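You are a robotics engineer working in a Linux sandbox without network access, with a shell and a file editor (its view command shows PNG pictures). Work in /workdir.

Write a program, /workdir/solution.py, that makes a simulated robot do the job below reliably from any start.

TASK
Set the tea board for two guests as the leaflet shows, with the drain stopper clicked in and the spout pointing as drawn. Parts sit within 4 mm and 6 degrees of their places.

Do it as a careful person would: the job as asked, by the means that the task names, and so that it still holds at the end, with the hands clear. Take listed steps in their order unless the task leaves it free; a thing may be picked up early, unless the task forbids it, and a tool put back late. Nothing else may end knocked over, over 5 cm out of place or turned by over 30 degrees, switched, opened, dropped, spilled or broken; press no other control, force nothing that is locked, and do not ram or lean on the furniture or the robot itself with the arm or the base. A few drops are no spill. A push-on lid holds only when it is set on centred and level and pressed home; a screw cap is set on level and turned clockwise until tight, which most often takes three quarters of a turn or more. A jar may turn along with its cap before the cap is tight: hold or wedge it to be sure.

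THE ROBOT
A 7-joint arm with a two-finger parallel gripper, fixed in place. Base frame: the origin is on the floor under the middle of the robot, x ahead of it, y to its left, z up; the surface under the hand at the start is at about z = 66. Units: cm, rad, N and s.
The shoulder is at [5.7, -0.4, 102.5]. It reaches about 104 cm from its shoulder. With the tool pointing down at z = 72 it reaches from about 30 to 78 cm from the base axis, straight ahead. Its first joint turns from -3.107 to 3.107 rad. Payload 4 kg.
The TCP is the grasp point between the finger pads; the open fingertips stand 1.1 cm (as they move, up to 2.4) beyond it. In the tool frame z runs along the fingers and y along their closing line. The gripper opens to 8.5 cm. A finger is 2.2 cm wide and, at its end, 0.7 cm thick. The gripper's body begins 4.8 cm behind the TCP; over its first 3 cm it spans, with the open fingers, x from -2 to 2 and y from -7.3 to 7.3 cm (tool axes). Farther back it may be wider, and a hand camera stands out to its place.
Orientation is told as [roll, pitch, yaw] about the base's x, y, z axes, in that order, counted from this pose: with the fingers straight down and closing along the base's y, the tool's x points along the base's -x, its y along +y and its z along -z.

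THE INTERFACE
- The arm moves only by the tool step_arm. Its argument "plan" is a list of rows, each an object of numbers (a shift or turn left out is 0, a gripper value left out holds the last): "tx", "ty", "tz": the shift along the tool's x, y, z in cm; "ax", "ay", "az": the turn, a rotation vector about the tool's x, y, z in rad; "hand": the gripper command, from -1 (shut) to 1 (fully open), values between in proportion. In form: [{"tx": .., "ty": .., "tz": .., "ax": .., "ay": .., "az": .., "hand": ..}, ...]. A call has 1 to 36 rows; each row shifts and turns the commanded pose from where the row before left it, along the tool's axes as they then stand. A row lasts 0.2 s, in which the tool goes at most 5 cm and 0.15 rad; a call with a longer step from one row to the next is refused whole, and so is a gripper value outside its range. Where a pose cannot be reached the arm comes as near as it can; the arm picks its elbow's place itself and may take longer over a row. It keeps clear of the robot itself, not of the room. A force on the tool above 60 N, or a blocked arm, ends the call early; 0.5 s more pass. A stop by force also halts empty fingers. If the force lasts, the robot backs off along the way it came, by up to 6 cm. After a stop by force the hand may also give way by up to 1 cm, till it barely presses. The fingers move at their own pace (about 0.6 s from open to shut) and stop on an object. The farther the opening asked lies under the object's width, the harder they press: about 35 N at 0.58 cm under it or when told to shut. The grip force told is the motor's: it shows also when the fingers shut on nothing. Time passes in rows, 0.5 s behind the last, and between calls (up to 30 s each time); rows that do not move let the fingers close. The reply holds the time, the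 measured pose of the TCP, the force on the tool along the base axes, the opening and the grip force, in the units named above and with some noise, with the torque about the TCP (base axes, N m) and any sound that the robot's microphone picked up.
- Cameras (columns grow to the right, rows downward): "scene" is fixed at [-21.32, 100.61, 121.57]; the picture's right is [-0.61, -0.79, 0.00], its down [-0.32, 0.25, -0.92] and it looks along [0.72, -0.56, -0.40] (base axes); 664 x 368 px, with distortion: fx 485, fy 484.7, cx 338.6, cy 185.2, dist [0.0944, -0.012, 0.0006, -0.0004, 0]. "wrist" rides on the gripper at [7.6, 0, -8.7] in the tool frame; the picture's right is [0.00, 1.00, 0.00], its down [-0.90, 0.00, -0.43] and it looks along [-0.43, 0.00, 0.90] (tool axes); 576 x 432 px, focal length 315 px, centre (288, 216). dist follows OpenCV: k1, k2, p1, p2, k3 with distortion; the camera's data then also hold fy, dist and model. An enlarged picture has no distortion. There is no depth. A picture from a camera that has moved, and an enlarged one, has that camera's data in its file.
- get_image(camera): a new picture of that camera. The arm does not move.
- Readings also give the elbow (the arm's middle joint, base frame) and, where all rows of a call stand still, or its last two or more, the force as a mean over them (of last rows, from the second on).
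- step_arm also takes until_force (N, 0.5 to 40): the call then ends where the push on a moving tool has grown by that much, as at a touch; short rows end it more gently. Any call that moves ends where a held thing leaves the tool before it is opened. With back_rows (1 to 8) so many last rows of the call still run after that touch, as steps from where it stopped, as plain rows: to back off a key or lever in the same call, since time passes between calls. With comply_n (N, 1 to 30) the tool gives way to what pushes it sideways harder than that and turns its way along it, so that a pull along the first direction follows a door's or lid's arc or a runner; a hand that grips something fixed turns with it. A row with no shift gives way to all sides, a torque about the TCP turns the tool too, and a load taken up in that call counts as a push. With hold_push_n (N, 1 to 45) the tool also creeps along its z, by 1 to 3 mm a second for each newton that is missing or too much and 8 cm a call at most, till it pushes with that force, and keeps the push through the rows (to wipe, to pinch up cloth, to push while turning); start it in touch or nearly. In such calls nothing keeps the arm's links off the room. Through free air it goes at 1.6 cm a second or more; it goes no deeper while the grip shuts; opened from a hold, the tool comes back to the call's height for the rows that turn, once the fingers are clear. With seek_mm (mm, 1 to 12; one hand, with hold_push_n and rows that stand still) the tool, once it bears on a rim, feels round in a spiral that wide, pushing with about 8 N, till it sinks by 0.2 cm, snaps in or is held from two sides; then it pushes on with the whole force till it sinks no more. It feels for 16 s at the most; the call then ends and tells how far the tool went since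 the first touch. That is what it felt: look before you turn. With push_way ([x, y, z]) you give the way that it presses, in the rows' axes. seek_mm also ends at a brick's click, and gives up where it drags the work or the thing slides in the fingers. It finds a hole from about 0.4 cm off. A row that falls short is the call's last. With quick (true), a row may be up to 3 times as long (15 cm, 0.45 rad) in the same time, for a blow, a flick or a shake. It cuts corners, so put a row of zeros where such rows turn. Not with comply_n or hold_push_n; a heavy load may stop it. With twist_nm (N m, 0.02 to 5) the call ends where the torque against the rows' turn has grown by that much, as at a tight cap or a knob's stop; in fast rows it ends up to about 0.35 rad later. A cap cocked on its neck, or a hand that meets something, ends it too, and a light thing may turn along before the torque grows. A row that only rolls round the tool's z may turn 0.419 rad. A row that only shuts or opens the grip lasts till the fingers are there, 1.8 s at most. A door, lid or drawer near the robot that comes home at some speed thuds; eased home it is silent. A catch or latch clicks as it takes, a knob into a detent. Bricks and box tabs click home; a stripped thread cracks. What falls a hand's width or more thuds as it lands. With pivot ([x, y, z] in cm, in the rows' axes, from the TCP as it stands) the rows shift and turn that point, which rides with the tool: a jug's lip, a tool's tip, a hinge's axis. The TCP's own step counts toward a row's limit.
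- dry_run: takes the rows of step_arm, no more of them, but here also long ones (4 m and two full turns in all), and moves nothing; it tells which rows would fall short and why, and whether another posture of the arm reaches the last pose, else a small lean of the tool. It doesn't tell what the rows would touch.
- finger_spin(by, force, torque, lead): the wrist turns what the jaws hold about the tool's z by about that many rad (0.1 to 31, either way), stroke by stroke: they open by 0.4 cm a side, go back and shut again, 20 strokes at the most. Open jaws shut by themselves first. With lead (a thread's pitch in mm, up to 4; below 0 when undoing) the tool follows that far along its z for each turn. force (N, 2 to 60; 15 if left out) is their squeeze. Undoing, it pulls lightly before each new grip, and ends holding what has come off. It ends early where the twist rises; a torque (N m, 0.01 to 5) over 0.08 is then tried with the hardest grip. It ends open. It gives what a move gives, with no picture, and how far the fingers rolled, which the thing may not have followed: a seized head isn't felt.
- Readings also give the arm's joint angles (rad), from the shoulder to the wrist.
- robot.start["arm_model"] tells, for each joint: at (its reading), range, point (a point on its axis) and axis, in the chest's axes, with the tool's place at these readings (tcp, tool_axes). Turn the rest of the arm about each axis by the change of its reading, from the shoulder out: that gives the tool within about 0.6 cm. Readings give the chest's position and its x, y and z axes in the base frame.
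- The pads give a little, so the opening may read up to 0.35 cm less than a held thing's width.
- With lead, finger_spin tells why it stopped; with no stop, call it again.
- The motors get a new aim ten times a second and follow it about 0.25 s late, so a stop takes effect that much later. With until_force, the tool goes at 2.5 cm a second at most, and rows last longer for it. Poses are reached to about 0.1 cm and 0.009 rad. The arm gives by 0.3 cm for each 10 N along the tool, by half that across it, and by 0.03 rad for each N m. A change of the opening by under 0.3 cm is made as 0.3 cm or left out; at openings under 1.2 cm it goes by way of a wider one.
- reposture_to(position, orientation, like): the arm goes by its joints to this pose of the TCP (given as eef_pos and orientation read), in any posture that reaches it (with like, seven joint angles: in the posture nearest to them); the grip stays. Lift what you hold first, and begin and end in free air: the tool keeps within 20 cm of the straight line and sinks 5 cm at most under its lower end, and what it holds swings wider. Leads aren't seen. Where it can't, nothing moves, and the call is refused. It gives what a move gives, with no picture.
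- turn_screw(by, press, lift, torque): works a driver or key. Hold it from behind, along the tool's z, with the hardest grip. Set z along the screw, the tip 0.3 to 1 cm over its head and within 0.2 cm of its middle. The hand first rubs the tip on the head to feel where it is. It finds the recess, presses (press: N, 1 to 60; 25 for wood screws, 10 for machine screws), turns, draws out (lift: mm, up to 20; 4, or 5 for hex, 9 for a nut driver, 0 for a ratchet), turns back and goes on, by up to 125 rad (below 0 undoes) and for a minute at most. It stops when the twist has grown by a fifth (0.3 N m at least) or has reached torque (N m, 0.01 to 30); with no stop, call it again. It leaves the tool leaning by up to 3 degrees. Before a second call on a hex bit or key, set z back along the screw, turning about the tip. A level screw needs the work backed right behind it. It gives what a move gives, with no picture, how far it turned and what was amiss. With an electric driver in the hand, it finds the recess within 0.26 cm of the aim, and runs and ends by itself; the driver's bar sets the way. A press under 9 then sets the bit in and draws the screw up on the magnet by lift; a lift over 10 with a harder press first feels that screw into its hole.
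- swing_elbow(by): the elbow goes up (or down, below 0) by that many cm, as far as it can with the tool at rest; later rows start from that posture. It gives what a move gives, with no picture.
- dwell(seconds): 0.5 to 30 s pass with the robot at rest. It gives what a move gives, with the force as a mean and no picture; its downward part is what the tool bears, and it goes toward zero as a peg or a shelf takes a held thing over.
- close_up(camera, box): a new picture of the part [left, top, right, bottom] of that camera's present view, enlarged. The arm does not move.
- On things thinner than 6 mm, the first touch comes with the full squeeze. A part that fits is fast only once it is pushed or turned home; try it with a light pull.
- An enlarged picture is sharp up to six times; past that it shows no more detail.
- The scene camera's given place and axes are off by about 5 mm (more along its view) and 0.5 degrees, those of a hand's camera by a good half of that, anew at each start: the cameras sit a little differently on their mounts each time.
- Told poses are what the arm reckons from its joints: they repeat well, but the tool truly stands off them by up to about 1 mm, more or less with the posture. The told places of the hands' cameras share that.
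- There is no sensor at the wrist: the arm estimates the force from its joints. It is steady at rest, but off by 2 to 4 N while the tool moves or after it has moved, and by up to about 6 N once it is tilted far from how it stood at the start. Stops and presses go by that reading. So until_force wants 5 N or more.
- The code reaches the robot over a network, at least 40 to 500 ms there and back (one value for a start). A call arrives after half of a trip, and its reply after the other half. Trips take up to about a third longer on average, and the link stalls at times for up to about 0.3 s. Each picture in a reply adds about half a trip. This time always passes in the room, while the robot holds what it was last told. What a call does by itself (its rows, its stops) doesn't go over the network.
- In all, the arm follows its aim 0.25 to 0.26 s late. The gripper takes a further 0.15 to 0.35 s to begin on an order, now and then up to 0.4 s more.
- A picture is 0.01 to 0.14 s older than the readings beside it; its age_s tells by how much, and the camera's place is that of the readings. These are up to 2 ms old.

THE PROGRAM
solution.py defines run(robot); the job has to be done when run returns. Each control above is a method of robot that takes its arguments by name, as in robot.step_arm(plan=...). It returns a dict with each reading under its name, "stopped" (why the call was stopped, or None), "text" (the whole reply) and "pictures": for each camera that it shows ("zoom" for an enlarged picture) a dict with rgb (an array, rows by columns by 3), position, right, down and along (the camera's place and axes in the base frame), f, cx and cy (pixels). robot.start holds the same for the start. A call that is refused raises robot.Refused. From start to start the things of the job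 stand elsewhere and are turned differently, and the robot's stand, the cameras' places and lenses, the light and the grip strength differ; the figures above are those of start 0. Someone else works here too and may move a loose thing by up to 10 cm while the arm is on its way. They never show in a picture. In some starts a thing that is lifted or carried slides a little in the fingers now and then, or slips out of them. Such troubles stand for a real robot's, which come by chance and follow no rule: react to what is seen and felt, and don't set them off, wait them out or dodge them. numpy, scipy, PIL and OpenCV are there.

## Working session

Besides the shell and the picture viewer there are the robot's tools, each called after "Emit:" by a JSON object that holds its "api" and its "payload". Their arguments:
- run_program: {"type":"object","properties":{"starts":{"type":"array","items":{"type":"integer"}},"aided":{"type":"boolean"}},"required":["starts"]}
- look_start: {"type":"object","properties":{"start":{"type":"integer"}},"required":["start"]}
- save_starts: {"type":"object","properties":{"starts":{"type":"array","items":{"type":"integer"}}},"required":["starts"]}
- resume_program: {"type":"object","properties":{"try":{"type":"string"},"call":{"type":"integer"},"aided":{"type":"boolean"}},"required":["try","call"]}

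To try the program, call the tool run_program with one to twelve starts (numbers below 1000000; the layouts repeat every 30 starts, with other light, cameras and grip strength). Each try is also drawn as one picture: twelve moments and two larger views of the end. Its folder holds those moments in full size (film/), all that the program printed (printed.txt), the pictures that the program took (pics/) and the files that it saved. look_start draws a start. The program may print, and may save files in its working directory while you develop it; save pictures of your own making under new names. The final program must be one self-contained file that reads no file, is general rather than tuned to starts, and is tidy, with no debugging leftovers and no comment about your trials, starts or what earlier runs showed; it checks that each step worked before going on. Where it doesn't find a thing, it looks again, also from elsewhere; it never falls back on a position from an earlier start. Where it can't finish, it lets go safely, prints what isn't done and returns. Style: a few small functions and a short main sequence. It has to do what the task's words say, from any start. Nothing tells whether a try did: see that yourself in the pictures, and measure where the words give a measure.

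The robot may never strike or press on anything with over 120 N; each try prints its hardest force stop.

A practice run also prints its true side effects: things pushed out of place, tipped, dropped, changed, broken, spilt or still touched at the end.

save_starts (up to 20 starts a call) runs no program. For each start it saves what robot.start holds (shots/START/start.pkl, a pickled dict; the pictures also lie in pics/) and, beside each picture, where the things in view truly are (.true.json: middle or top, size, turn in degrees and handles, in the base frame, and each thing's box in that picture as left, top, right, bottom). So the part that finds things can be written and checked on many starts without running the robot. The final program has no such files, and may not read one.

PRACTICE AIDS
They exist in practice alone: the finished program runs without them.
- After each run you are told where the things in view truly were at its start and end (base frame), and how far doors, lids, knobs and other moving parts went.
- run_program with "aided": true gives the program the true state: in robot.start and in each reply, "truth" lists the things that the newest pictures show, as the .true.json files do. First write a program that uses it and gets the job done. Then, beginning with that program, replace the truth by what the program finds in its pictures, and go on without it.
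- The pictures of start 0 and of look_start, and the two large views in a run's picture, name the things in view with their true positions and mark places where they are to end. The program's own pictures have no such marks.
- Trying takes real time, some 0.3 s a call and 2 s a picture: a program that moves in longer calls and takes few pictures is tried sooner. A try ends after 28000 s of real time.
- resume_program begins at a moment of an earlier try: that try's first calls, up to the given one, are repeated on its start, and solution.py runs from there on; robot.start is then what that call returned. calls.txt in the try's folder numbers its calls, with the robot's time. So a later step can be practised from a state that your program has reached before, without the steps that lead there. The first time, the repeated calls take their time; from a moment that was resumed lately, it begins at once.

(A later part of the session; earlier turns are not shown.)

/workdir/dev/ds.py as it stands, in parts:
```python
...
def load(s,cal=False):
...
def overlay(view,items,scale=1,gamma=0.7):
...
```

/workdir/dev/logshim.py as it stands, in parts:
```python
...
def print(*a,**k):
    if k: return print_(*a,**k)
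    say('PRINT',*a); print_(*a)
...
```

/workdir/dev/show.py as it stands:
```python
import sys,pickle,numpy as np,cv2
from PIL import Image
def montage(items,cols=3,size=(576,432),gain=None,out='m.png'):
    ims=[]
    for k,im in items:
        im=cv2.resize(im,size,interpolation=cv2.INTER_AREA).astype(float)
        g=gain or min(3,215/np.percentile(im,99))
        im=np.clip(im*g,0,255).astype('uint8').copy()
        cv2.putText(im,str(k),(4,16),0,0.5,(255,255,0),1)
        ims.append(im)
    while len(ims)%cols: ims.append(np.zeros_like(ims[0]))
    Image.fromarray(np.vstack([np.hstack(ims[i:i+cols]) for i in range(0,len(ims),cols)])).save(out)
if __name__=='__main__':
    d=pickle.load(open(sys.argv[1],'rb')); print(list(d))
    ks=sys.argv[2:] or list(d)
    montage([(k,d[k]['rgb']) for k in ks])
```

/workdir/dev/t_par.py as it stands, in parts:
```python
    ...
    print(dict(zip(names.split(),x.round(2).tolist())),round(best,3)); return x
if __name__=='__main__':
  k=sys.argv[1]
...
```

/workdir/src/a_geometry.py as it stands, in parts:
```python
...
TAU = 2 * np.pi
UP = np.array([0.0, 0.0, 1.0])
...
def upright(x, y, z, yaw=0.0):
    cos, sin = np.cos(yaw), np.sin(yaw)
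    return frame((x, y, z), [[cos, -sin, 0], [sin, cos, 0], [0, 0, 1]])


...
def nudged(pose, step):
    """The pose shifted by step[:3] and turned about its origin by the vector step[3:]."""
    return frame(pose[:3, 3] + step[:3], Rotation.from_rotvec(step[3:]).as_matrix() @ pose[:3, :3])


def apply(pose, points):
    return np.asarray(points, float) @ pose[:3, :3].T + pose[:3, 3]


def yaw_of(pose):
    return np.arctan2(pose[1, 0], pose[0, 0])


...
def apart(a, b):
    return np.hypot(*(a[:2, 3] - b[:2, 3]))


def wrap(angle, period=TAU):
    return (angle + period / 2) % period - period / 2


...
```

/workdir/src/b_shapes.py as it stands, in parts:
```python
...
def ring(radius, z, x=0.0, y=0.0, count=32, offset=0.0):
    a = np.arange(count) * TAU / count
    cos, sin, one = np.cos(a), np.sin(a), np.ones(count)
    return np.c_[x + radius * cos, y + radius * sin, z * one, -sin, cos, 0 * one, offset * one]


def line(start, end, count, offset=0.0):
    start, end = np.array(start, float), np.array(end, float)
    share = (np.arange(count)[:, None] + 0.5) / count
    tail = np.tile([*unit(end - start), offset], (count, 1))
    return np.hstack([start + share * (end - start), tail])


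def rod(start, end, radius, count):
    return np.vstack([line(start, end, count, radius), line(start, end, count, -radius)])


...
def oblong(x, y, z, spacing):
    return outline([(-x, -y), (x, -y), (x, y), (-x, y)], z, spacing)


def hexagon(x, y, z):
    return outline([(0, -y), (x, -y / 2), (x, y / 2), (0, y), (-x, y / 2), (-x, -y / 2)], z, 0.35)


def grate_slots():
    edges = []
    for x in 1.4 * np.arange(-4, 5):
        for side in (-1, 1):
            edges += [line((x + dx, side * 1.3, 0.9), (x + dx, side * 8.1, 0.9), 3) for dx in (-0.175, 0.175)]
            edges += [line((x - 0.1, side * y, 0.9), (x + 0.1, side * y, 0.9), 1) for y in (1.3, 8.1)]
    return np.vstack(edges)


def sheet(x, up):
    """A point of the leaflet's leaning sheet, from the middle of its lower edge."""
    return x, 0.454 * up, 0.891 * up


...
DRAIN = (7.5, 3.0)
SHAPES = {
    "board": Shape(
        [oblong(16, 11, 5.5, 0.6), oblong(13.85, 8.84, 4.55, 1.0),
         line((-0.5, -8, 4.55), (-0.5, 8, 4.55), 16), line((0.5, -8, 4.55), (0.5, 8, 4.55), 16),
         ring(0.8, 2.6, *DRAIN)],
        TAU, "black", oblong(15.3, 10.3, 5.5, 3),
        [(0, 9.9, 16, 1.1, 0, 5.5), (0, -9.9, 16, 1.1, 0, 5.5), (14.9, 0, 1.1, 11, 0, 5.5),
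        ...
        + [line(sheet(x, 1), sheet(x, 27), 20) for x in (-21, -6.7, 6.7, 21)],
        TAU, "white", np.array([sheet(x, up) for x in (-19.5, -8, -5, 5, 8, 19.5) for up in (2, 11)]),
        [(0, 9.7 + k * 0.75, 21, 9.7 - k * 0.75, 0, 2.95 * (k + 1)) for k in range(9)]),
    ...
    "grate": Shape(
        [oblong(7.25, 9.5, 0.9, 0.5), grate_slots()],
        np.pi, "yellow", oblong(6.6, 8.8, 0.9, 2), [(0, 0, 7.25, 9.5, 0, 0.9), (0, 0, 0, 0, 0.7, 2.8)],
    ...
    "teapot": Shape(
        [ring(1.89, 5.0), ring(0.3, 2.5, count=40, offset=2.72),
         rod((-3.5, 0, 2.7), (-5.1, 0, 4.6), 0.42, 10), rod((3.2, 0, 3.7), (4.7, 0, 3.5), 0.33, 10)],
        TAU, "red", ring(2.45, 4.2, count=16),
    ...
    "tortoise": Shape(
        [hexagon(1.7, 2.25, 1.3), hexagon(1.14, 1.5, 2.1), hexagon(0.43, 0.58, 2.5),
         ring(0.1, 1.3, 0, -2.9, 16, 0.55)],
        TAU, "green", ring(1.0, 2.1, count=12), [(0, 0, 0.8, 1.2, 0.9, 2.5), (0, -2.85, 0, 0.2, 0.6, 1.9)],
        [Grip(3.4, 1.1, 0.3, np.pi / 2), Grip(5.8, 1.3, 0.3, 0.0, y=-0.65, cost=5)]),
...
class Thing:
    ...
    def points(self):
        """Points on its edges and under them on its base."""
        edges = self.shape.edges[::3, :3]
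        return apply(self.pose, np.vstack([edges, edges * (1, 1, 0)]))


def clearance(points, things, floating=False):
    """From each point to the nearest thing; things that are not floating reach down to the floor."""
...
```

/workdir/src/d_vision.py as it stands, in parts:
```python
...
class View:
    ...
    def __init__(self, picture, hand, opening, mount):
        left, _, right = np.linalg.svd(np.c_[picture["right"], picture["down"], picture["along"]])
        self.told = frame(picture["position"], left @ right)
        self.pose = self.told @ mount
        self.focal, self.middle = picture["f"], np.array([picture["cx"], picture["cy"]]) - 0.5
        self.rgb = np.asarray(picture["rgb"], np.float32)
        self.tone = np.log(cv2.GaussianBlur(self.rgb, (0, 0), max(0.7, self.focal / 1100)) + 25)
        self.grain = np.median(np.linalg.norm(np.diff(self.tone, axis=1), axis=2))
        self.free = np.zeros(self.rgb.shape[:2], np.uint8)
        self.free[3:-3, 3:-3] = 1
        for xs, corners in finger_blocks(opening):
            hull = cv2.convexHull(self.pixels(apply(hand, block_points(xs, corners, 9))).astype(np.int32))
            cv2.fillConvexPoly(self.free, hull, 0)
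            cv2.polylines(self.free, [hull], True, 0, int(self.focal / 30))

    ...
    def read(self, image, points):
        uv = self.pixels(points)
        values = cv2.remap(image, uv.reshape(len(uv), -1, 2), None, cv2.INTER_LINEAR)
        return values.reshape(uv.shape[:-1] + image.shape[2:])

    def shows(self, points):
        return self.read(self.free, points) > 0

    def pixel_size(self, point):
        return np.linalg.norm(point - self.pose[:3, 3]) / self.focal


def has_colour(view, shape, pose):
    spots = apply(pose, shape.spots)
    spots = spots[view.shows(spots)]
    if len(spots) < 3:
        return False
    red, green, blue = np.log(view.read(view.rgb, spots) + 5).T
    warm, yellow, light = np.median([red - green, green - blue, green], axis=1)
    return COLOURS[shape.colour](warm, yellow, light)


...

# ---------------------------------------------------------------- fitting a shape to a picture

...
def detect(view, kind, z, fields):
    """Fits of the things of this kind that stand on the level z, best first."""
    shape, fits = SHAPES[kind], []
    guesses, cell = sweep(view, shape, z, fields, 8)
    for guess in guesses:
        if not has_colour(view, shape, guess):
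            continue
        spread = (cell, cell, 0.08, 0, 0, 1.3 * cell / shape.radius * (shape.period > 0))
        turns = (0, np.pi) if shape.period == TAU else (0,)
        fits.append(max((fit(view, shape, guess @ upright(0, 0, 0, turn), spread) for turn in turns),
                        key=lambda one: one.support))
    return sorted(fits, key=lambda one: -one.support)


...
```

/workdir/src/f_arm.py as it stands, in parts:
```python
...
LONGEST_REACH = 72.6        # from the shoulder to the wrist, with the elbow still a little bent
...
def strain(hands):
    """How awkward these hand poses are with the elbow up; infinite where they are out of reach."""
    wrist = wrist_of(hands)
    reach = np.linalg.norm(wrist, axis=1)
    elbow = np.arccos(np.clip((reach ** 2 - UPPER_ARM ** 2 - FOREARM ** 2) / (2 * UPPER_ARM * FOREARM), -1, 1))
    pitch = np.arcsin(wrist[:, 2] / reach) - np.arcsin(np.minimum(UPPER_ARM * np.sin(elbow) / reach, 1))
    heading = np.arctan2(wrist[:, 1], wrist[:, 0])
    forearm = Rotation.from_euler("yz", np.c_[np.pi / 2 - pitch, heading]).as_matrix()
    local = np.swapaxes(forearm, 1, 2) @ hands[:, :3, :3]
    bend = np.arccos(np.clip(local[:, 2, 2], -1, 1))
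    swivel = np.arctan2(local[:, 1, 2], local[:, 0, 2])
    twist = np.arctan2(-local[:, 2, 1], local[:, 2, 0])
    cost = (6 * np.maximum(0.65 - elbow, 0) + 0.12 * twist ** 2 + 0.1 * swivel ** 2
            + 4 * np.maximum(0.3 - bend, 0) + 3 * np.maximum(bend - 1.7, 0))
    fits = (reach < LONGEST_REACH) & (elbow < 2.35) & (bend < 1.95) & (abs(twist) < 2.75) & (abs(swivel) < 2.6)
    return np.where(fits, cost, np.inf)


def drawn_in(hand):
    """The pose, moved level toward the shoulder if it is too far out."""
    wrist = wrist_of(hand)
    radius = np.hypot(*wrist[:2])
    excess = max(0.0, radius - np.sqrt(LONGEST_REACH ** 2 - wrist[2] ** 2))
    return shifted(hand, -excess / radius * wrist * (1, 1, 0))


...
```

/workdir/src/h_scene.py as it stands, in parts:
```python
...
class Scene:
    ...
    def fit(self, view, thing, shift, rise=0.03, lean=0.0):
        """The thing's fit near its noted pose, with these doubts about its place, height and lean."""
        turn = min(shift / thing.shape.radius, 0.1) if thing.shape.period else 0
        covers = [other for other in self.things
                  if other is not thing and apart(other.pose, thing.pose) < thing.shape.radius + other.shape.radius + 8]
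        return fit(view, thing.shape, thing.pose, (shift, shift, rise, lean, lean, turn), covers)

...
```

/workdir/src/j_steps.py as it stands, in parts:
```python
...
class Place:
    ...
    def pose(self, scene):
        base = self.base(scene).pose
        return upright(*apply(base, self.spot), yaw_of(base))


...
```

View /workdir/m.png

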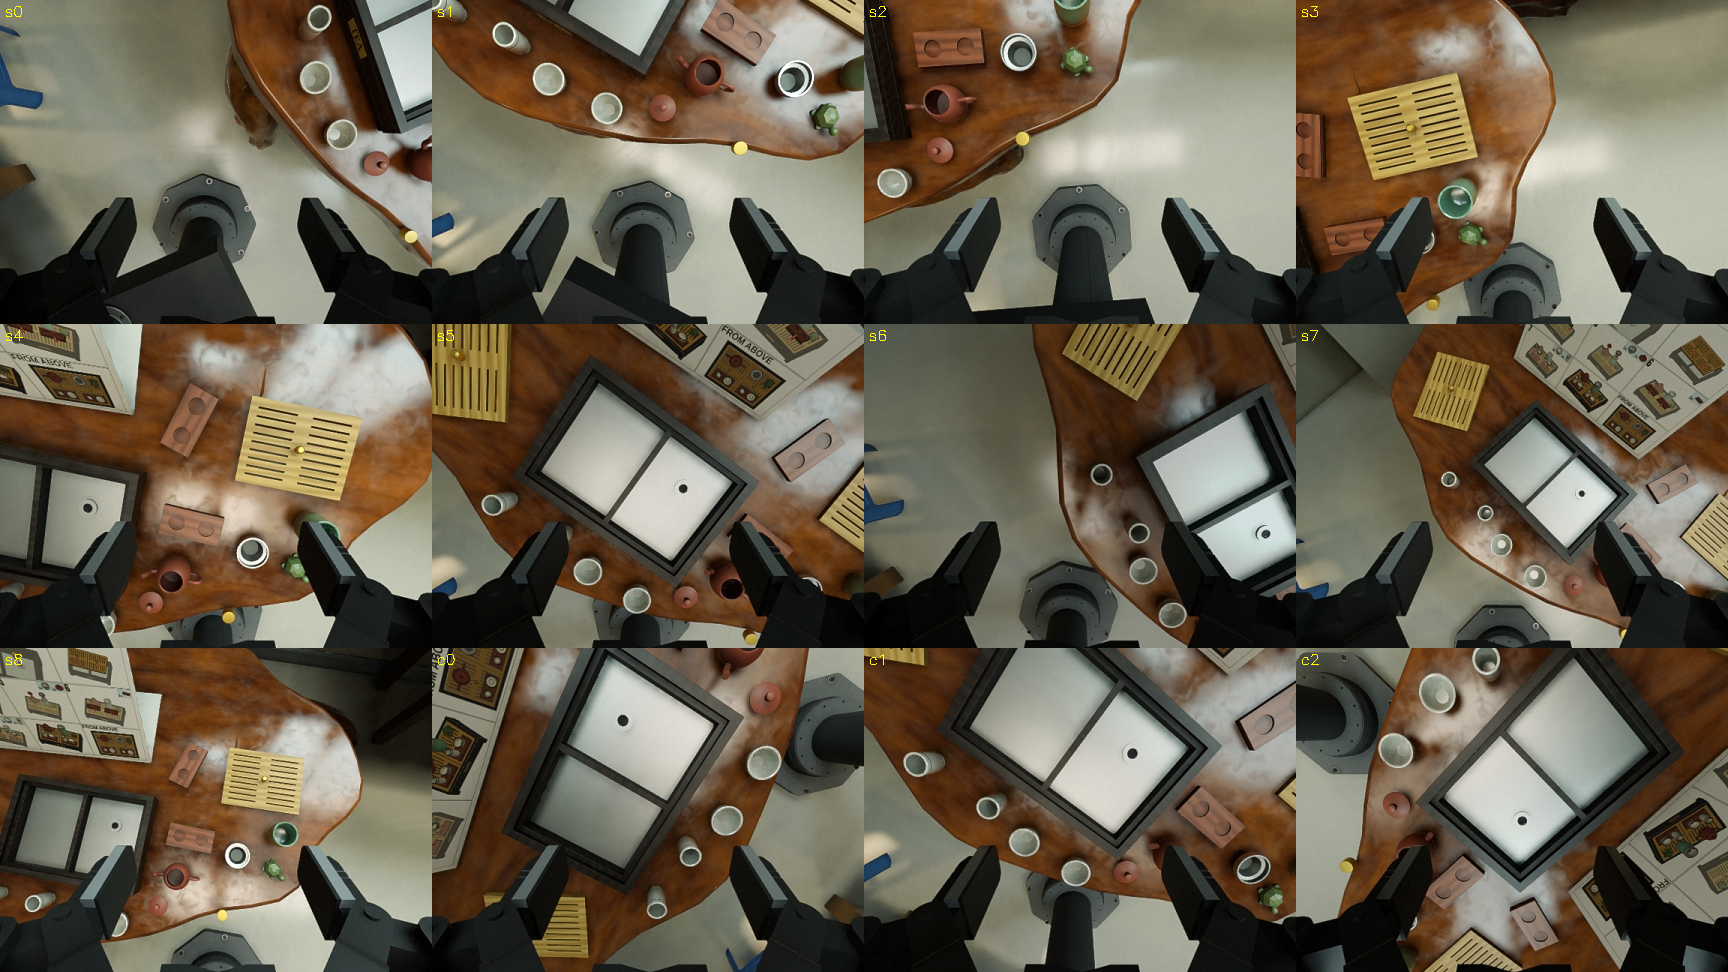

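```bash
cd /workdir; python3 - <<'E'
import re
p='src/b_shapes.py'; s=open(p).read()
s=s.replace('''            edges += [line((x + dx, side * 1.3, 0.9), (x + dx, side * 8.1, 0.9), 3) for dx in (-0.175, 0.175)]
            edges += [line((x - 0.1, side * y, 0.9), (x + 0.1, side * y, 0.9), 1) for y in (1.3, 8.1)]''',
'''            edges += [line((x + dx, side * 1.35, 0.97), (x + dx, side * 8.05, 0.97), 3) for dx in (-0.15, 0.15)]
            edges += [line((x - 0.1, side * y, 0.97), (x + 0.1, side * y, 0.97), 1) for y in (1.35, 8.05)]''')
s=s.replace("[oblong(7.25, 9.5, 0.9, 0.5), grate_slots()]","[oblong(7.28, 9.53, 0.93, 0.5), grate_slots()]")
s=s.replace('''[ring(1.89, 5.0), ring(0.3, 2.5, count=40, offset=2.72),
         rod((-3.5, 0, 2.7), (-5.1, 0, 4.6), 0.42, 10), rod((3.2, 0, 3.7), (4.7, 0, 3.5), 0.33, 10)]''',
'''[ring(1.89, 5.0), ring(0.3, 2.6, count=40, offset=2.74),
         rod((-3.6, 0, 2.4), (-4.9, 0, 4.6), 0.44, 10), rod((3.3, 0, 4.2), (4.3, 0, 4.2), 0.3, 10)]''')
s=s.replace('''[hexagon(1.7, 2.25, 1.3), hexagon(1.14, 1.5, 2.1), hexagon(0.43, 0.58, 2.5),
         ring(0.1, 1.3, 0, -2.9, 16, 0.55)]''','''[hexagon(1.66, 2.23, 1.31), hexagon(1.15, 1.52, 2.11), hexagon(0.45, 0.58, 2.43),
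         ring(0.07, 1.36, 0, -2.89, 16, 0.55)]''')
open(p,'w').write(s)
E
cat > src/e_find.py <<'E'
# ---------------------------------------------------------------- telling things from look-alikes

def attest(views, thing, covers):
    """Sets the thing's pose to what the views show; tells how well they agree that it is there."""
    shape = thing.shape
    spread = (0.25, 0.25, 0.05, 0, 0, 0.3 / shape.radius * (shape.period > 0))
    fits = [(fit(view, shape, thing.pose, spread, covers), view) for view in views]
    fits = [(seen, view) for seen, view in fits if seen.in_view > 0.4]
    if not fits:
        return 0.0
    weights = np.array([(seen.in_view * 0.13 / view.pixel_size(thing.pose[:3, 3])) ** 2 for seen, view in fits])
    supports = np.array([max(seen.support, 0.01) * (1 if has_colour(view, shape, seen.pose) else 0.5)
                         for seen, view in fits])
    steps = [np.r_[seen.pose[:2, 3] - thing.pose[:2, 3], 0, 0, 0, wrap(yaw_of(seen.pose) - yaw_of(thing.pose))]
             for seen, _ in fits]
    thing.pose = nudged(thing.pose, np.average(steps, axis=0, weights=weights * supports ** 2))
    return weights @ supports / (weights.sum() + 0.3)


def alike(a, b):
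    turn = wrap(yaw_of(a.pose) - yaw_of(b.pose), a.shape.period or 1e-6)
    return a.kind == b.kind and apart(a.pose, b.pose) < 0.6 and abs(turn) * a.shape.radius < 0.8


def sightings(views, kinds, z, covers):
    """Things of these kinds that seem to stand on the level z, with their scores, best first."""
    fits = []
    for view in views:
        fields = {}
        fits += [(seen, kind) for kind in kinds for seen in detect(view, kind, z, fields)]
    found = []
    for seen, kind in sorted(fits, key=lambda one: -one[0].support * one[0].in_view):
        thing = Thing(kind, upright(*seen.pose[:2, 3], z, yaw_of(seen.pose)))
        if seen.support > 0.3 and seen.in_view > 0.4 and not any(alike(thing, other) for other in found):
            found.append(thing)
            if thing.shape.period == TAU:
                found.append(Thing(kind, thing.pose @ upright(0, 0, 0, np.pi)))
    return sorted([(attest(views, thing, covers), thing) for thing in found], key=lambda one: -one[0])


def overlaps(thing, others):
    inner = thing.points() + 0.3 * UP
    return clearance(inner, others).min() < -0.5 or any(clearance(other.points() + 0.3 * UP, [thing], True).min() < -0.5
                                                        for other in others)
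E
cat > dev/t_find.py <<'E'
from ds import *
from multiprocessing import Pool
PARTS=[k for k in SHAPES if k not in('board','leaflet')]
def job(s):
    cv2.setNumThreads(1)
    V,tr=load(s,True); t0=time.time(); out=[]
    W=[Thing(k,p) for k,p in tr]; big=[t for t in W if t.kind in('board','leaflet')]
    views=[V[k] for k in 's1 s3 s4 s5 s6 s7 s8 c0 c1 c2'.split()]
    for kinds,cov in ((['board','leaflet'],[]),(PARTS,big)):
        for sc,t in sightings(views,kinds,66.,cov):
            m=min([w for w in W if w.kind==t.kind],key=lambda w:apart(w.pose,t.pose)); e=apart(m.pose,t.pose); dy=abs(wrap(yaw_of(t.pose)-yaw_of(m.pose),t.shape.period or 1e-6))
            tag='T' if e<(0.7 if t.kind!='leaflet' else 2) and dy<0.2 else 'flip' if e<0.7 and dy>2.9 else 'ov' if overlaps(t,W) else 'F'
            out.append((s,t.kind,tag,round(float(sc),2),round(float(e),2),round(float(dy),2),W.index(m),min(W,key=lambda w:apart(w.pose,t.pose)).kind))
    print('time',round(time.time()-t0),len(out))
    for i,w in enumerate(W):
        if not any(o[2]=='T' and o[6]==i for o in out): out.append((s,w.kind,'MISS',0,0,0,i,''))
    return out
if __name__=='__main__':
    R=sum(Pool(2).map(job,range(10)),[])
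    pickle.dump(R,open('/tmp/R.pkl','wb'))
    for k in SHAPES:
        T={}
        for r in R:
            if r[1]==k and r[2]=='T': T.setdefault((r[0],r[6]),r)
        print(k,'T',sorted(r[3] for r in T.values())[:6],'err',max(r[4] for r in T.values()),max(r[5] for r in T.values()),'miss',[r[0] for r in R if r[1]==k and r[2]=='MISS'])
        for tag in('flip','ov','F'):
            F=sorted([r for r in R if r[1]==k and r[2]==tag],key=lambda r:-r[3])[:4]
            if tag=='flip': F=sorted([(round(T[r[0],r[6]][3]-r[3],2),r[0]) for r in R if r[1]==k and r[2]==tag and (r[0],r[6]) in T])[:5]; 
            else: F=[(r[3],r[0],r[7]) for r in F]
            if F: print('     ',tag,F)
E
export OMP_NUM_THREADS=1; time python3 dev/t_find.py | grep -v mount
```

```text
time 40 212
time 39 224
time 40 230
time 38 203
time 41 252
time 42 244
board T [0.78, 0.82, 0.82, 0.83, 0.83, 0.83] err 0.17 0.01 miss []
      flip [(0.05, 4), (0.06, 5), (0.07, 1), (0.07, 2), (0.07, 3)]
      ov [(0.58, 0, 'board'), (0.56, 0, 'board'), (0.53, 2, 'board'), (0.51, 2, 'board')]
      F [(0.17, 0, 'stopper'), (0.15, 8, 'wide cup'), (0.14, 0, 'stopper'), (0.14, 8, 'wide cup')]
leaflet T [0.33, 0.34, 0.38, 0.39, 0.41, 0.42] err 0.47 0.01 miss []
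      flip [(0.04, 9), (0.08, 0), (0.08, 4), (0.09, 6), (0.1, 7)]
      ov [(0.39, 6, 'leaflet'), (0.38, 7, 'leaflet'), (0.37, 3, 'leaflet'), (0.37, 9, 'leaflet')]
      F [(0.17, 6, 'grate'), (0.15, 0, 'grate'), (0.13, 0, 'stopper'), (0.13, 0, 'stopper')]
stopper T [0.75, 0.79, 0.86, 0.87, 0.87, 0.88] err 0.23 0.0 miss []
      ov [(0.42, 2, 'coaster'), (0.41, 1, 'tall cup'), (0.41, 2, 'tall cup'), (0.4, 8, 'coaster')]
      F [(0.34, 1, 'tall cup'), (0.33, 8, 'tall cup'), (0.32, 2, 'tall cup'), (0.32, 9, 'tall cup')]
grate T [0.7, 0.73, 0.75, 0.79, 0.8, 0.81] err 0.22 0.01 miss []
      ov [(0.64, 9, 'grate'), (0.61, 6, 'grate'), (0.58, 5, 'grate'), (0.56, 8, 'grate')]
teapot T [0.65, 0.69, 0.69, 0.7, 0.7, 0.72] err 0.19 0.03 miss []
      flip [(0.06, 2), (0.06, 8), (0.07, 4), (0.07, 5), (0.07, 6)]
      ov [(0.59, 6, 'teapot'), (0.55, 6, 'teapot'), (0.4, 8, 'teapot'), (0.32, 6, 'lid')]
      F [(0.21, 6, 'wide cup'), (0.2, 6, 'wide cup'), (0.18, 6, 'wide cup'), (0.18, 6, 'wide cup')]
lid T [0.71, 0.71, 0.73, 0.76, 0.78, 0.79] err 0.22 0.0 miss []
      ov [(0.47, 6, 'teapot'), (0.45, 0, 'teapot'), (0.44, 8, 'teapot'), (0.43, 6, 'teapot')]
      F [(0.17, 4, 'tall cup')]
pitcher T [0.6, 0.69, 0.69, 0.7, 0.72, 0.73] err 0.24 0.0 miss []
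      ov [(0.29, 8, 'pitcher'), (0.29, 9, 'pitcher'), (0.26, 5, 'pitcher'), (0.25, 1, 'pitcher')]
      F [(0.14, 1, 'wide cup'), (0.13, 1, 'tall cup'), (0.11, 4, 'tortoise'), (0.09, 1, 'tall cup')]
sieve T [0.53, 0.54, 0.62, 0.63, 0.65, 0.66] err 0.2 0.0 miss []
      ov [(0.46, 8, 'wide cup'), (0.45, 0, 'wide cup'), (0.45, 4, 'wide cup'), (0.44, 3, 'wide cup')]
      F [(0.2, 3, 'sieve'), (0.19, 9, 'pitcher'), (0.18, 4, 'tortoise'), (0.18, 7, 'tortoise')]
tortoise T [0.62, 0.62, 0.65, 0.65, 0.67, 0.71] err 0.18 0.03 miss []
      flip [(-0.01, 1), (0.02, 2), (0.03, 5), (0.05, 3), (0.05, 6)]
      ov [(0.55, 5, 'tortoise'), (0.54, 9, 'tortoise'), (0.54, 9, 'tortoise'), (0.53, 4, 'tortoise')]
      F [(0.2, 1, 'tall cup'), (0.2, 1, 'tall cup'), (0.2, 8, 'pitcher'), (0.19, 8, 'pitcher')]
coaster T [0.77, 0.78, 0.78, 0.79, 0.79, 0.8] err 0.23 0.01 miss []
      ov [(0.52, 6, 'coaster'), (0.5, 4, 'coaster'), (0.48, 9, 'coaster'), (0.46, 9, 'coaster')]
      F [(0.32, 8, 'stopper'), (0.3, 6, 'tall cup'), (0.25, 5, 'leaflet'), (0.25, 7, 'stopper')]
tall cup T [0.7, 0.71, 0.71, 0.75, 0.77, 0.77] err 0.16 0.0 miss []
      ov [(0.46, 0, 'sieve'), (0.46, 8, 'sieve'), (0.45, 6, 'sieve'), (0.44, 9, 'sieve')]
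      F [(0.4, 5, 'leaflet'), (0.34, 5, 'leaflet'), (0.33, 5, 'leaflet'), (0.3, 5, 'leaflet')]
wide cup T [0.66, 0.68, 0.72, 0.73, 0.74, 0.75] err 0.18 0.0 miss []
      ov [(0.57, 0, 'sieve'), (0.56, 0, 'sieve'), (0.56, 8, 'sieve'), (0.55, 8, 'sieve')]
      F [(0.25, 3, 'sieve'), (0.21, 6, 'lid'), (0.19, 7, 'grate'), (0.17, 1, 'wide cup')]
real	4m2.914s
user	6m37.614s
sys	0m2.305s
```

```bash
cd /workdir; cat > /tmp/a.py <<'E'
import sys; sys.path.insert(0,'dev')
from ds import *
it=[]
for s in range(10):
    d=pickle.load(open(f'runs/009_start{s}/views.pkl','rb'))
    if 'plan' in d: it.append((s,d['plan']['rgb']))
for s in (6,3):
    V,tr=load(s,True)
    it.append((s,overlay(V['s7'],[t for t in tr if t[0]=='leaflet'],2)))
montage(it,cols=4,size=(432,324))
R=pickle.load(open('/tmp/R.pkl','rb'))
for s in range(10): print([r[2:6] for r in R if r[0]==s and r[1]=='leaflet'][:4])
E
python3 /tmp/a.py
```

```text
6 mount [-0.1   0.25 -0.26] [ 0.0031  0.0007 -0.0032] board [-0.05 -0.11 -0.03] 0.002
3 mount [-0.1   0.49 -0.65] [-0.0036 -0.0012 -0.0001] board [ 0.01  0.   -0.02] 0.0011
[('T', 0.42, 0.25, 0.01), ('ov', 0.36, 13.43, 0.01), ('ov', 0.36, 9.88, 0.01), ('ov', 0.35, 36.07, 0.0)]
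[('T', 0.42, 0.41, 0.01), ('T', 0.36, 0.73, 0.01), ('ov', 0.32, 13.54, 0.02), ('ov', 0.28, 35.88, 0.16)]
[('T', 0.48, 0.2, 0.0), ('ov', 0.33, 17.71, 3.12), ('ov', 0.32, 10.15, 0.01), ('ov', 0.31, 9.98, 0.0)]
[('T', 0.46, 0.23, 0.0), ('ov', 0.37, 13.54, 0.0), ('ov', 0.35, 13.36, 0.02), ('ov', 0.32, 10.47, 0.0)]
[('T', 0.34, 0.35, 0.0), ('ov', 0.31, 16.13, 3.09), ('ov', 0.29, 14.87, 3.09), ('ov', 0.29, 13.95, 0.01)]
[('T', 0.45, 0.46, 0.0), ('T', 0.4, 0.67, 0.05), ('ov', 0.33, 13.02, 0.06), ('ov', 0.32, 13.58, 0.0)]
[('ov', 0.39, 13.58, 0.01), ('T', 0.38, 0.22, 0.0), ('ov', 0.3, 8.65, 0.07), ('ov', 0.29, 30.27, 0.07)]
[('ov', 0.38, 12.05, 2.95), ('T', 0.33, 0.13, 0.01), ('ov', 0.32, 11.84, 2.95), ('T', 0.32, 0.22, 0.01)]
[('T', 0.41, 0.47, 0.01), ('ov', 0.32, 13.64, 0.02), ('ov', 0.32, 31.86, 0.21), ('ov', 0.32, 13.98, 2.93)]
[('T', 0.39, 0.29, 0.01), ('ov', 0.37, 10.73, 3.12), ('ov', 0.35, 11.71, 3.11), ('flip', 0.35, 0.34, 3.13)]
```

View /workdir/m.png

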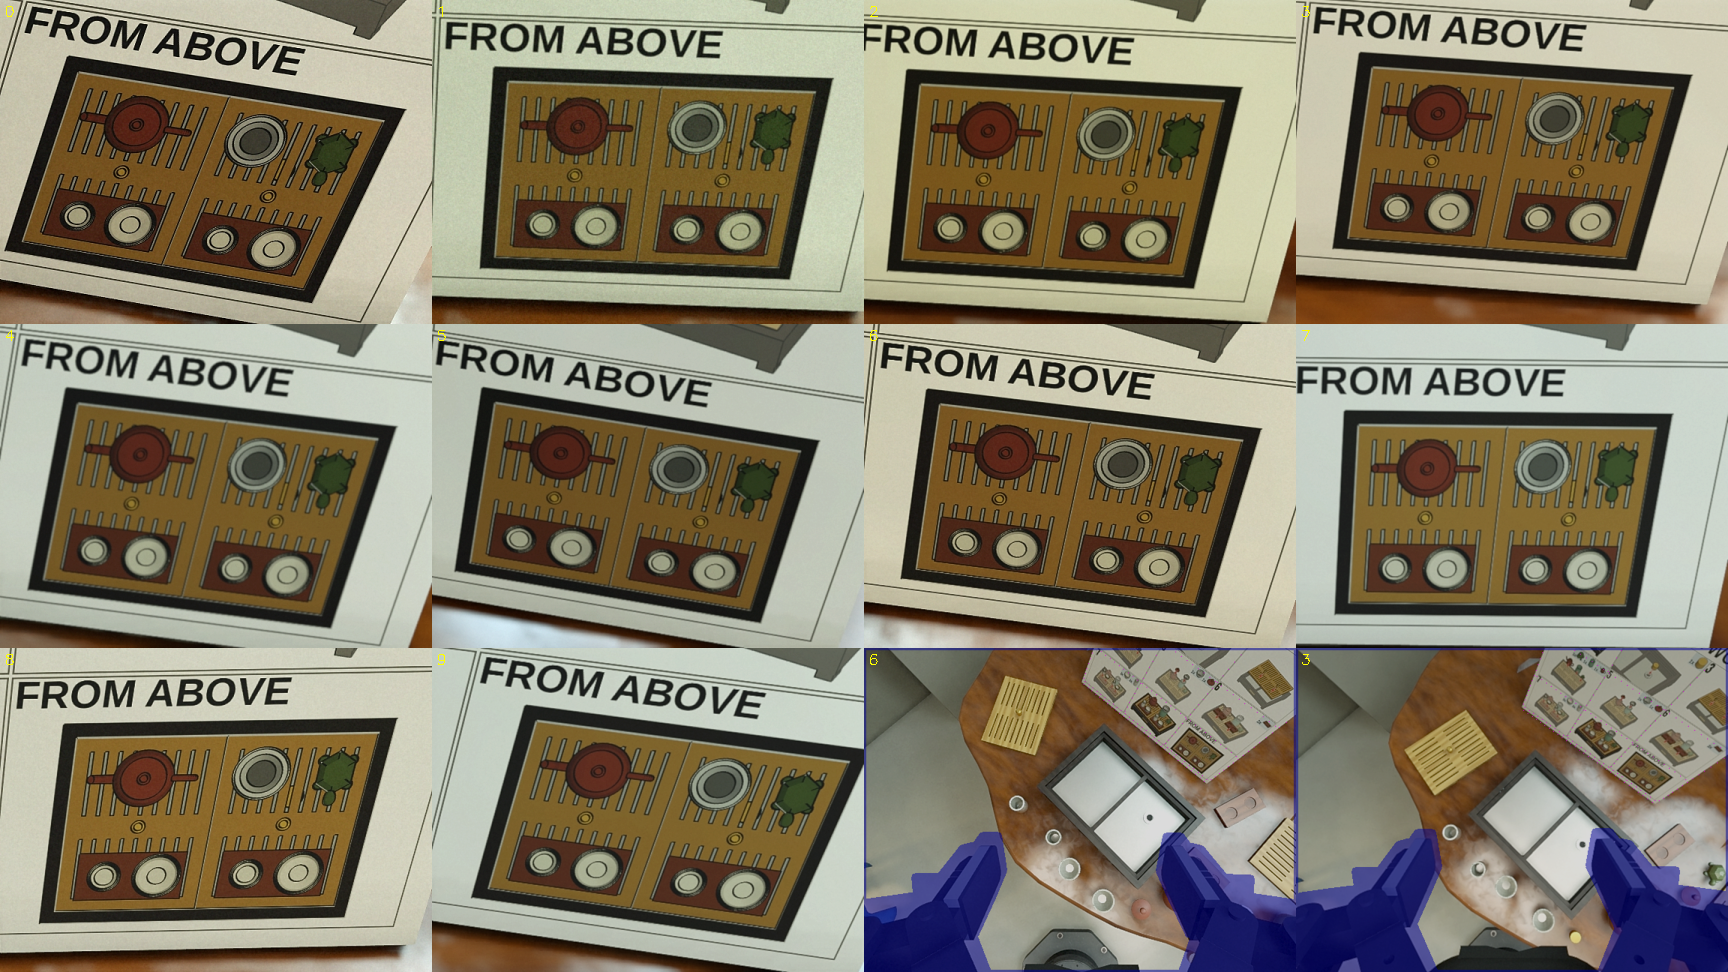

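```bash
cd /workdir; python3 - <<'E'
p='src/d_vision.py'; s=open(p).read()
old=s[s.index("def has_colour"):s.index("# ---------------------------------------------------------------- fitting a shape")]
new='''def colour_share(view, shape, pose):
    """The share of the shape's spots in view that have its colour."""
    spots = apply(pose, shape.spots)
    spots = spots[view.shows(spots)]
    if len(spots) < 3:
        return 0.0
    red, green, blue = np.log(view.read(view.rgb, spots) + 5).T
    return COLOURS[shape.colour](red - green, green - blue, green).mean()


COLOURS = {     # tests on log(red / green), log(green / blue) and log(green)
    "black": lambda warm, yellow, light: (abs(warm) < 0.25) & (yellow < 0.4) & (light < 4.9),
    "white": lambda warm, yellow, light: (-0.19 < warm) & (warm < 0.11) & (yellow < 0.35) & (light > 3.8),
    "yellow": lambda warm, yellow, light: (-0.08 < warm) & (warm < 0.28) & (yellow > 0.18) & (light > 4.2),
    "green": lambda warm, yellow, light: (warm < -0.07) & (yellow - 2 * warm > 0.38),
    "red": lambda warm, yellow, light: (warm > 0.2) & (yellow < warm + 0.05),
    "wood": lambda warm, yellow, light: (warm > -0.03) & (yellow < warm + 0.2),
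}


'''
s=s.replace(old,new)
s=s.replace('''        self.rgb = np.asarray(picture["rgb"], np.float32)
        self.tone = np.log(cv2.GaussianBlur(self.rgb, (0, 0), max(0.7, self.focal / 1100)) + 25)
''','''        self.rgb = cv2.GaussianBlur(np.asarray(picture["rgb"], np.float32), (0, 0), 0.7)
        self.tone = np.log(self.rgb + 25)
''')
s=s.replace("        if not has_colour(view, shape, guess):\n","        if colour_share(view, shape, guess) < 0.3:\n")
open(p,'w').write(s)
p='src/b_shapes.py'; s=open(p).read()
s=s.replace('''TAU, "black", oblong(15.3, 10.3, 5.5, 3),''','''TAU, "black", np.vstack([oblong(15.3, 10.3, 5.5, 4), ring(0.25, 2.2, *DRAIN, count=6)]),''')
s=s.replace('''TAU, "white", np.array([sheet(x, up) for x in (-19.5, -8, -5, 5, 8, 19.5) for up in (2, 11)]),''',
'''TAU, "white", np.vstack([line(sheet(x, 1), sheet(x, 26), 12) for x in (-19.7, 19.7)]
                                + [line(sheet(-20, 1.6), sheet(20, 1.6), 12)]),''')
s=s.replace('''TAU, "green", ring(1.0, 2.1, count=12),''','''TAU, "green", np.vstack([ring(1.0, 2.1, count=10), ring(0.2, 1.7, 0, -2.9, 6)]),''')
open(p,'w').write(s)
p='src/e_find.py'; s=open(p).read()
s=s.replace('''(1 if has_colour(view, shape, seen.pose) else 0.5)''','''(0.3 + 0.7 * colour_share(view, shape, seen.pose))''')
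open(p,'w').write(s)
E
cat > /tmp/a.py <<'E'
import sys; sys.path.insert(0,'dev')
from ds import *
np.set_printoptions(precision=2,suppress=True,linewidth=200)
R={}
for s in range(10):
    V,tr=load(s,True)
    for k,p in tr:
        sh=SHAPES[k]; a=[];b=[]
        for v in V.values():
            if v.shows(apply(p,sh.edges[:,:3])).mean()>(0.4 if k in('leaflet','board') else 0.85):
                a.append(colour_share(v,sh,p)); b.append(colour_share(v,sh,p@upright(0,0,0,np.pi)) if k!='leaflet' else max(colour_share(v,sh,p@upright(d,0,0)) for d in(-13.5,13.5)))
        R.setdefault(k,[]).append((np.mean(a),np.min(a),np.mean(b)))
for k,r in R.items():
    r=np.array(r); print(k,np.sort(r[:,0])[:5],'min',np.sort(r[:,1])[:4],'margin',np.sort(r[:,0]-r[:,2])[:5] if SHAPES[k].period==TAU else '')
E
export OMP_NUM_THREADS=1; python3 /tmp/a.py | grep -v mount
```

```text
board [0.93 0.96 0.96 0.97 0.98] min [0.65 0.69 0.71 0.79] margin [0.1  0.1  0.1  0.1  0.12]
grate [1. 1. 1. 1. 1.] min [1. 1. 1. 1.] margin 
coaster [1. 1. 1. 1. 1.] min [1. 1. 1. 1.] margin 
tall cup [0.97 0.99 1.   1.   1.  ] min [0.88 0.94 1.   1.  ] margin 
wide cup [0.98 1.   1.   1.   1.  ] min [0.88 1.   1.   1.  ] margin 
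teapot [0.93 0.97 0.98 0.98 1.  ] min [0.83 0.88 0.88 0.94] margin [0. 0. 0. 0. 0.]
lid [0.82 0.91 0.94 0.95 0.96] min [0.75 0.83 0.83 0.83] margin 
pitcher [0.95 0.96 0.97 0.98 0.99] min [0.88 0.88 0.94 0.94] margin 
sieve [0.85 0.94 0.95 0.96 0.97] min [0.56 0.86 0.88 0.88] margin 
tortoise [0.8  0.97 0.97 0.98 0.98] min [0.   0.94 0.94 0.94] margin [0.19 0.28 0.3  0.38 0.38]
stopper [0.8  0.95 1.   1.   1.  ] min [0.   0.75 1.   1.  ] margin 
leaflet [0.88 0.92 0.92 0.94 0.95] min [0.82 0.86 0.89 0.91] margin [-0.06 -0.05 -0.    0.01  0.01]
```

```bash
cd /workdir; python3 - <<'E'
p='src/f_arm.py'; s=open(p).read()
old=s[s.index("    cost = (6 * np.maximum(0.65"):s.index("def drawn_in")]
new='''    turn = wrap(np.arctan2(hands[:, 0, 1], -hands[:, 1, 1]) - heading)
    cost = (6 * np.maximum(0.65 - elbow, 0) + 0.12 * np.minimum(twist ** 2, 2 + turn ** 2) + 0.1 * swivel ** 2
            + 4 * np.maximum(0.3 - bend, 0) + 3 * np.maximum(bend - 1.7, 0))
    fits = (reach < LONGEST_REACH) & (elbow < 2.35) & (bend < 1.95) & (abs(turn) < 2.7)
    return np.where(fits & ((abs(twist) < 2.75) | (abs(swivel) > 2)), cost, np.inf)


'''
s=s.replace(old,new); open(p,'w').write(s)
E
export OMP_NUM_THREADS=1; time python3 dev/t_plan.py
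```

```text
0 grate  c4.4/t0.58/a0.0/g1.8/0.0 | coaster NONE [79.2 20.4] 5
1 grate  c3.6/t0.45/a0.0/g1.8/0.0 4
2  5
3 grate  c3.5/t0.45/a0.1/g1.8/0.0 5
4 grate  c5.3/t0.79/a-0.2/g1.8/0.0 | wide cup  c1.6/t0.45/a0.0/g1.8/0.0 4
5 stopper  c2.0/t-0.30/a-2.1/g1.8/0.0 4
6 grate  c6.4/t0.79/a-0.1/g1.8/0.0 4
7 grate  c5.6/t0.79/a-0.1/g1.8/0.0 | tall cup  c1.5/t0.45/a-0.0/g1.8/0.0 4
8 grate  c3.9/t0.45/a-0.0/g1.8/0.0 | teapot  c1.5/t0.30/a2.2/g1.8/0.0 | coaster  c6.8/t-0.60/a-2.5/g1.8/0.0 4
9 grate  c3.9/t0.58/a0.3/g1.8/0.0 | coaster  c10.8/t0.00/a1.3/g1.8/4 | coaster  c6.3/t-0.45/a-1.8/g1.8/0.0 5
10 grate  c3.6/t0.45/a0.0/g1.8/0.0 | tortoise  c5.0/t0.00/a2.5/g1.8/0.0 4
11 grate  c3.5/t0.45/a-0.0/g1.8/0.0 4
12 grate  c3.4/t0.45/a0.4/g1.8/0.0 | grate  c4.0/t0.58/a0.0/g1.8/0.0 | tortoise  c8.8/t0.00/a-1.4/g1.8/5 | coaster  c6.8/t-0.60/a-2.4/g1.8/0.0 5
13 grate  c4.1/t0.58/a-0.1/g1.8/0.0 5
14 grate  c4.1/t0.58/a-0.1/g1.8/0.0 | coaster  c12.6/t0.45/a-1.1/g1.1/0.0 4
15 grate  c3.6/t0.45/a0.1/g1.8/0.0 4
16 coaster  c10.9/t0.00/a1.4/g1.8/4 5
17 grate  c3.4/t0.45/a0.2/g1.8/0.0 | tortoise  c13.0/t0.58/a-0.9/g1.8/5 | coaster NONE [79.   2.5] 4
18 grate  c4.4/t0.58/a0.2/g1.8/0.0 4
19 grate  c3.5/t0.45/a-0.0/g1.8/0.0 4
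real	1m28.639s
user	1m26.478s
sys	0m2.027s
```

```bash
cd /workdir; grep -n "stopper\|HEARD\|touch" runs/013_start2/dev.txt | head -40; grep -n "hold_push" -A1 runs/013_start2/calls.txt | head -8 | cut -c1-400
```

```text
2:  24 #11     approach stopper ok [0.97, 0.97] moved [ 0.01 -0.1  -0.  ] err [ 0.01 -0.1  -0.  ] yaw 0.0 true tilt 0
3:  24 #11 pick stopper [62.11 -0.3  66.  ] tilt 0.00 cost 1.4 gap 1.8
4:  35 #18     held stopper ok [0.88, 0.97] moved [-0.06 -0.08  0.02] lean 1.5 err [-0.16 -0.12  0.06] yaw -0.0 true tilt 1 w 2.36
6:  40 #21     touch 0.34 [ 0.01 -0.06] [ 0.3   1.05 -0.3   1.31  0.38  0.86 -0.2 ]
7:  43 #24     held stopper ok [0.98, 0.99] moved [ 0.01  0.02 -0.01] lean 0.2 err [-0.11 -0.14  0.07] yaw 0.0 true tilt 1 w 2.36
9:  47 #27     touch 0.44 [0.07 0.  ] [ 0.3   1.05 -0.29  1.3   0.37  0.87 -0.18]
10:  50 #30     held stopper ok [0.98, 0.98] moved [ 0.02  0.03 -0.02] lean 0.1 err [-0.17 -0.05  0.02] yaw 0.0 true tilt 1 w 2.36
12:  55 #33     touch 0.25 [-0.   -0.06] [ 0.31  1.05 -0.28  1.3   0.36  0.86 -0.18]
14:  60 #38     sits_right stopper ok [0.95, 0.95] moved [-0.03  0.    0.  ] err [-0.04 -0.09 -0.02] yaw -0.0 true tilt 0
15:  60 #38     sits stopper True 0.27
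16:  70 #42 HEARD snap
21: 101 #56     touch 0.10 [-0.02  0.03] [ 0.61  1.   -0.17  1.29  0.29  0.75 -0.56]
29: 132 #73     touch 0.05 [-0.13 -0.07] [ 0.61  0.83  0.1   1.8   0.31  0.27 -0.84]
37: 160 #91     touch 0.21 [0.07 0.02] [ 0.53  1.22 -0.29  0.76  0.29  1.21 -0.08]
45: 188 #109     touch 0.04 [0.05 0.02] [ 0.3   0.99 -0.11  1.3   0.14  0.85 -0.45]
53: 215 #127     touch 0.14 [0.07 0.01] [ 0.38  1.02 -0.22  1.14  0.23  1.01 -0.09]
61: 243 #145     touch -0.22 [-0.06  0.01] [ 0.56  1.18 -0.47  0.72  0.59  1.37  1.16]
69: 272 #163     touch 0.04 [0.09 0.05] [ 0.4   1.09 -0.21  0.86  0.2   1.34 -0.05]
77: 299 #181     touch -0.03 [-0.    0.11] [ 0.54  1.04 -0.39  1.28  0.44  0.9   0.55]
85: 326 #199     touch 0.01 [0.09 0.02] [ 0.29  0.89 -0.36  1.65  0.46  0.68  0.68]
93: 352 #217     touch -0.04 [-0.02 -0.04] [ 0.63  1.03 -0.16  1.14  0.17  1.14 -0.1 ]
103: 381 #237     touch 0.55 [0.05 0.1 ] [ 0.41  0.83 -0.1   1.59  0.1   0.82 -0.05]
108: 389 #245     touch 0.70 [0.06 0.06] [ 0.44  0.81 -0.07  1.64  0.13  0.76 -0.08]
111: 396 #251     touch 0.13 [0.03 0.03] [ 0.42  0.83 -0.09  1.61  0.11  0.79 -0.06]
125: 438 #281     touch 0.14 [0.05 0.08] [ 0.62  0.98 -0.27  1.21  0.26  0.96  0.31]
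133: 463 #299     touch 0.11 [0.01 0.11] [ 0.38  0.83 -0.28  1.57  0.29  0.78  0.42]
```

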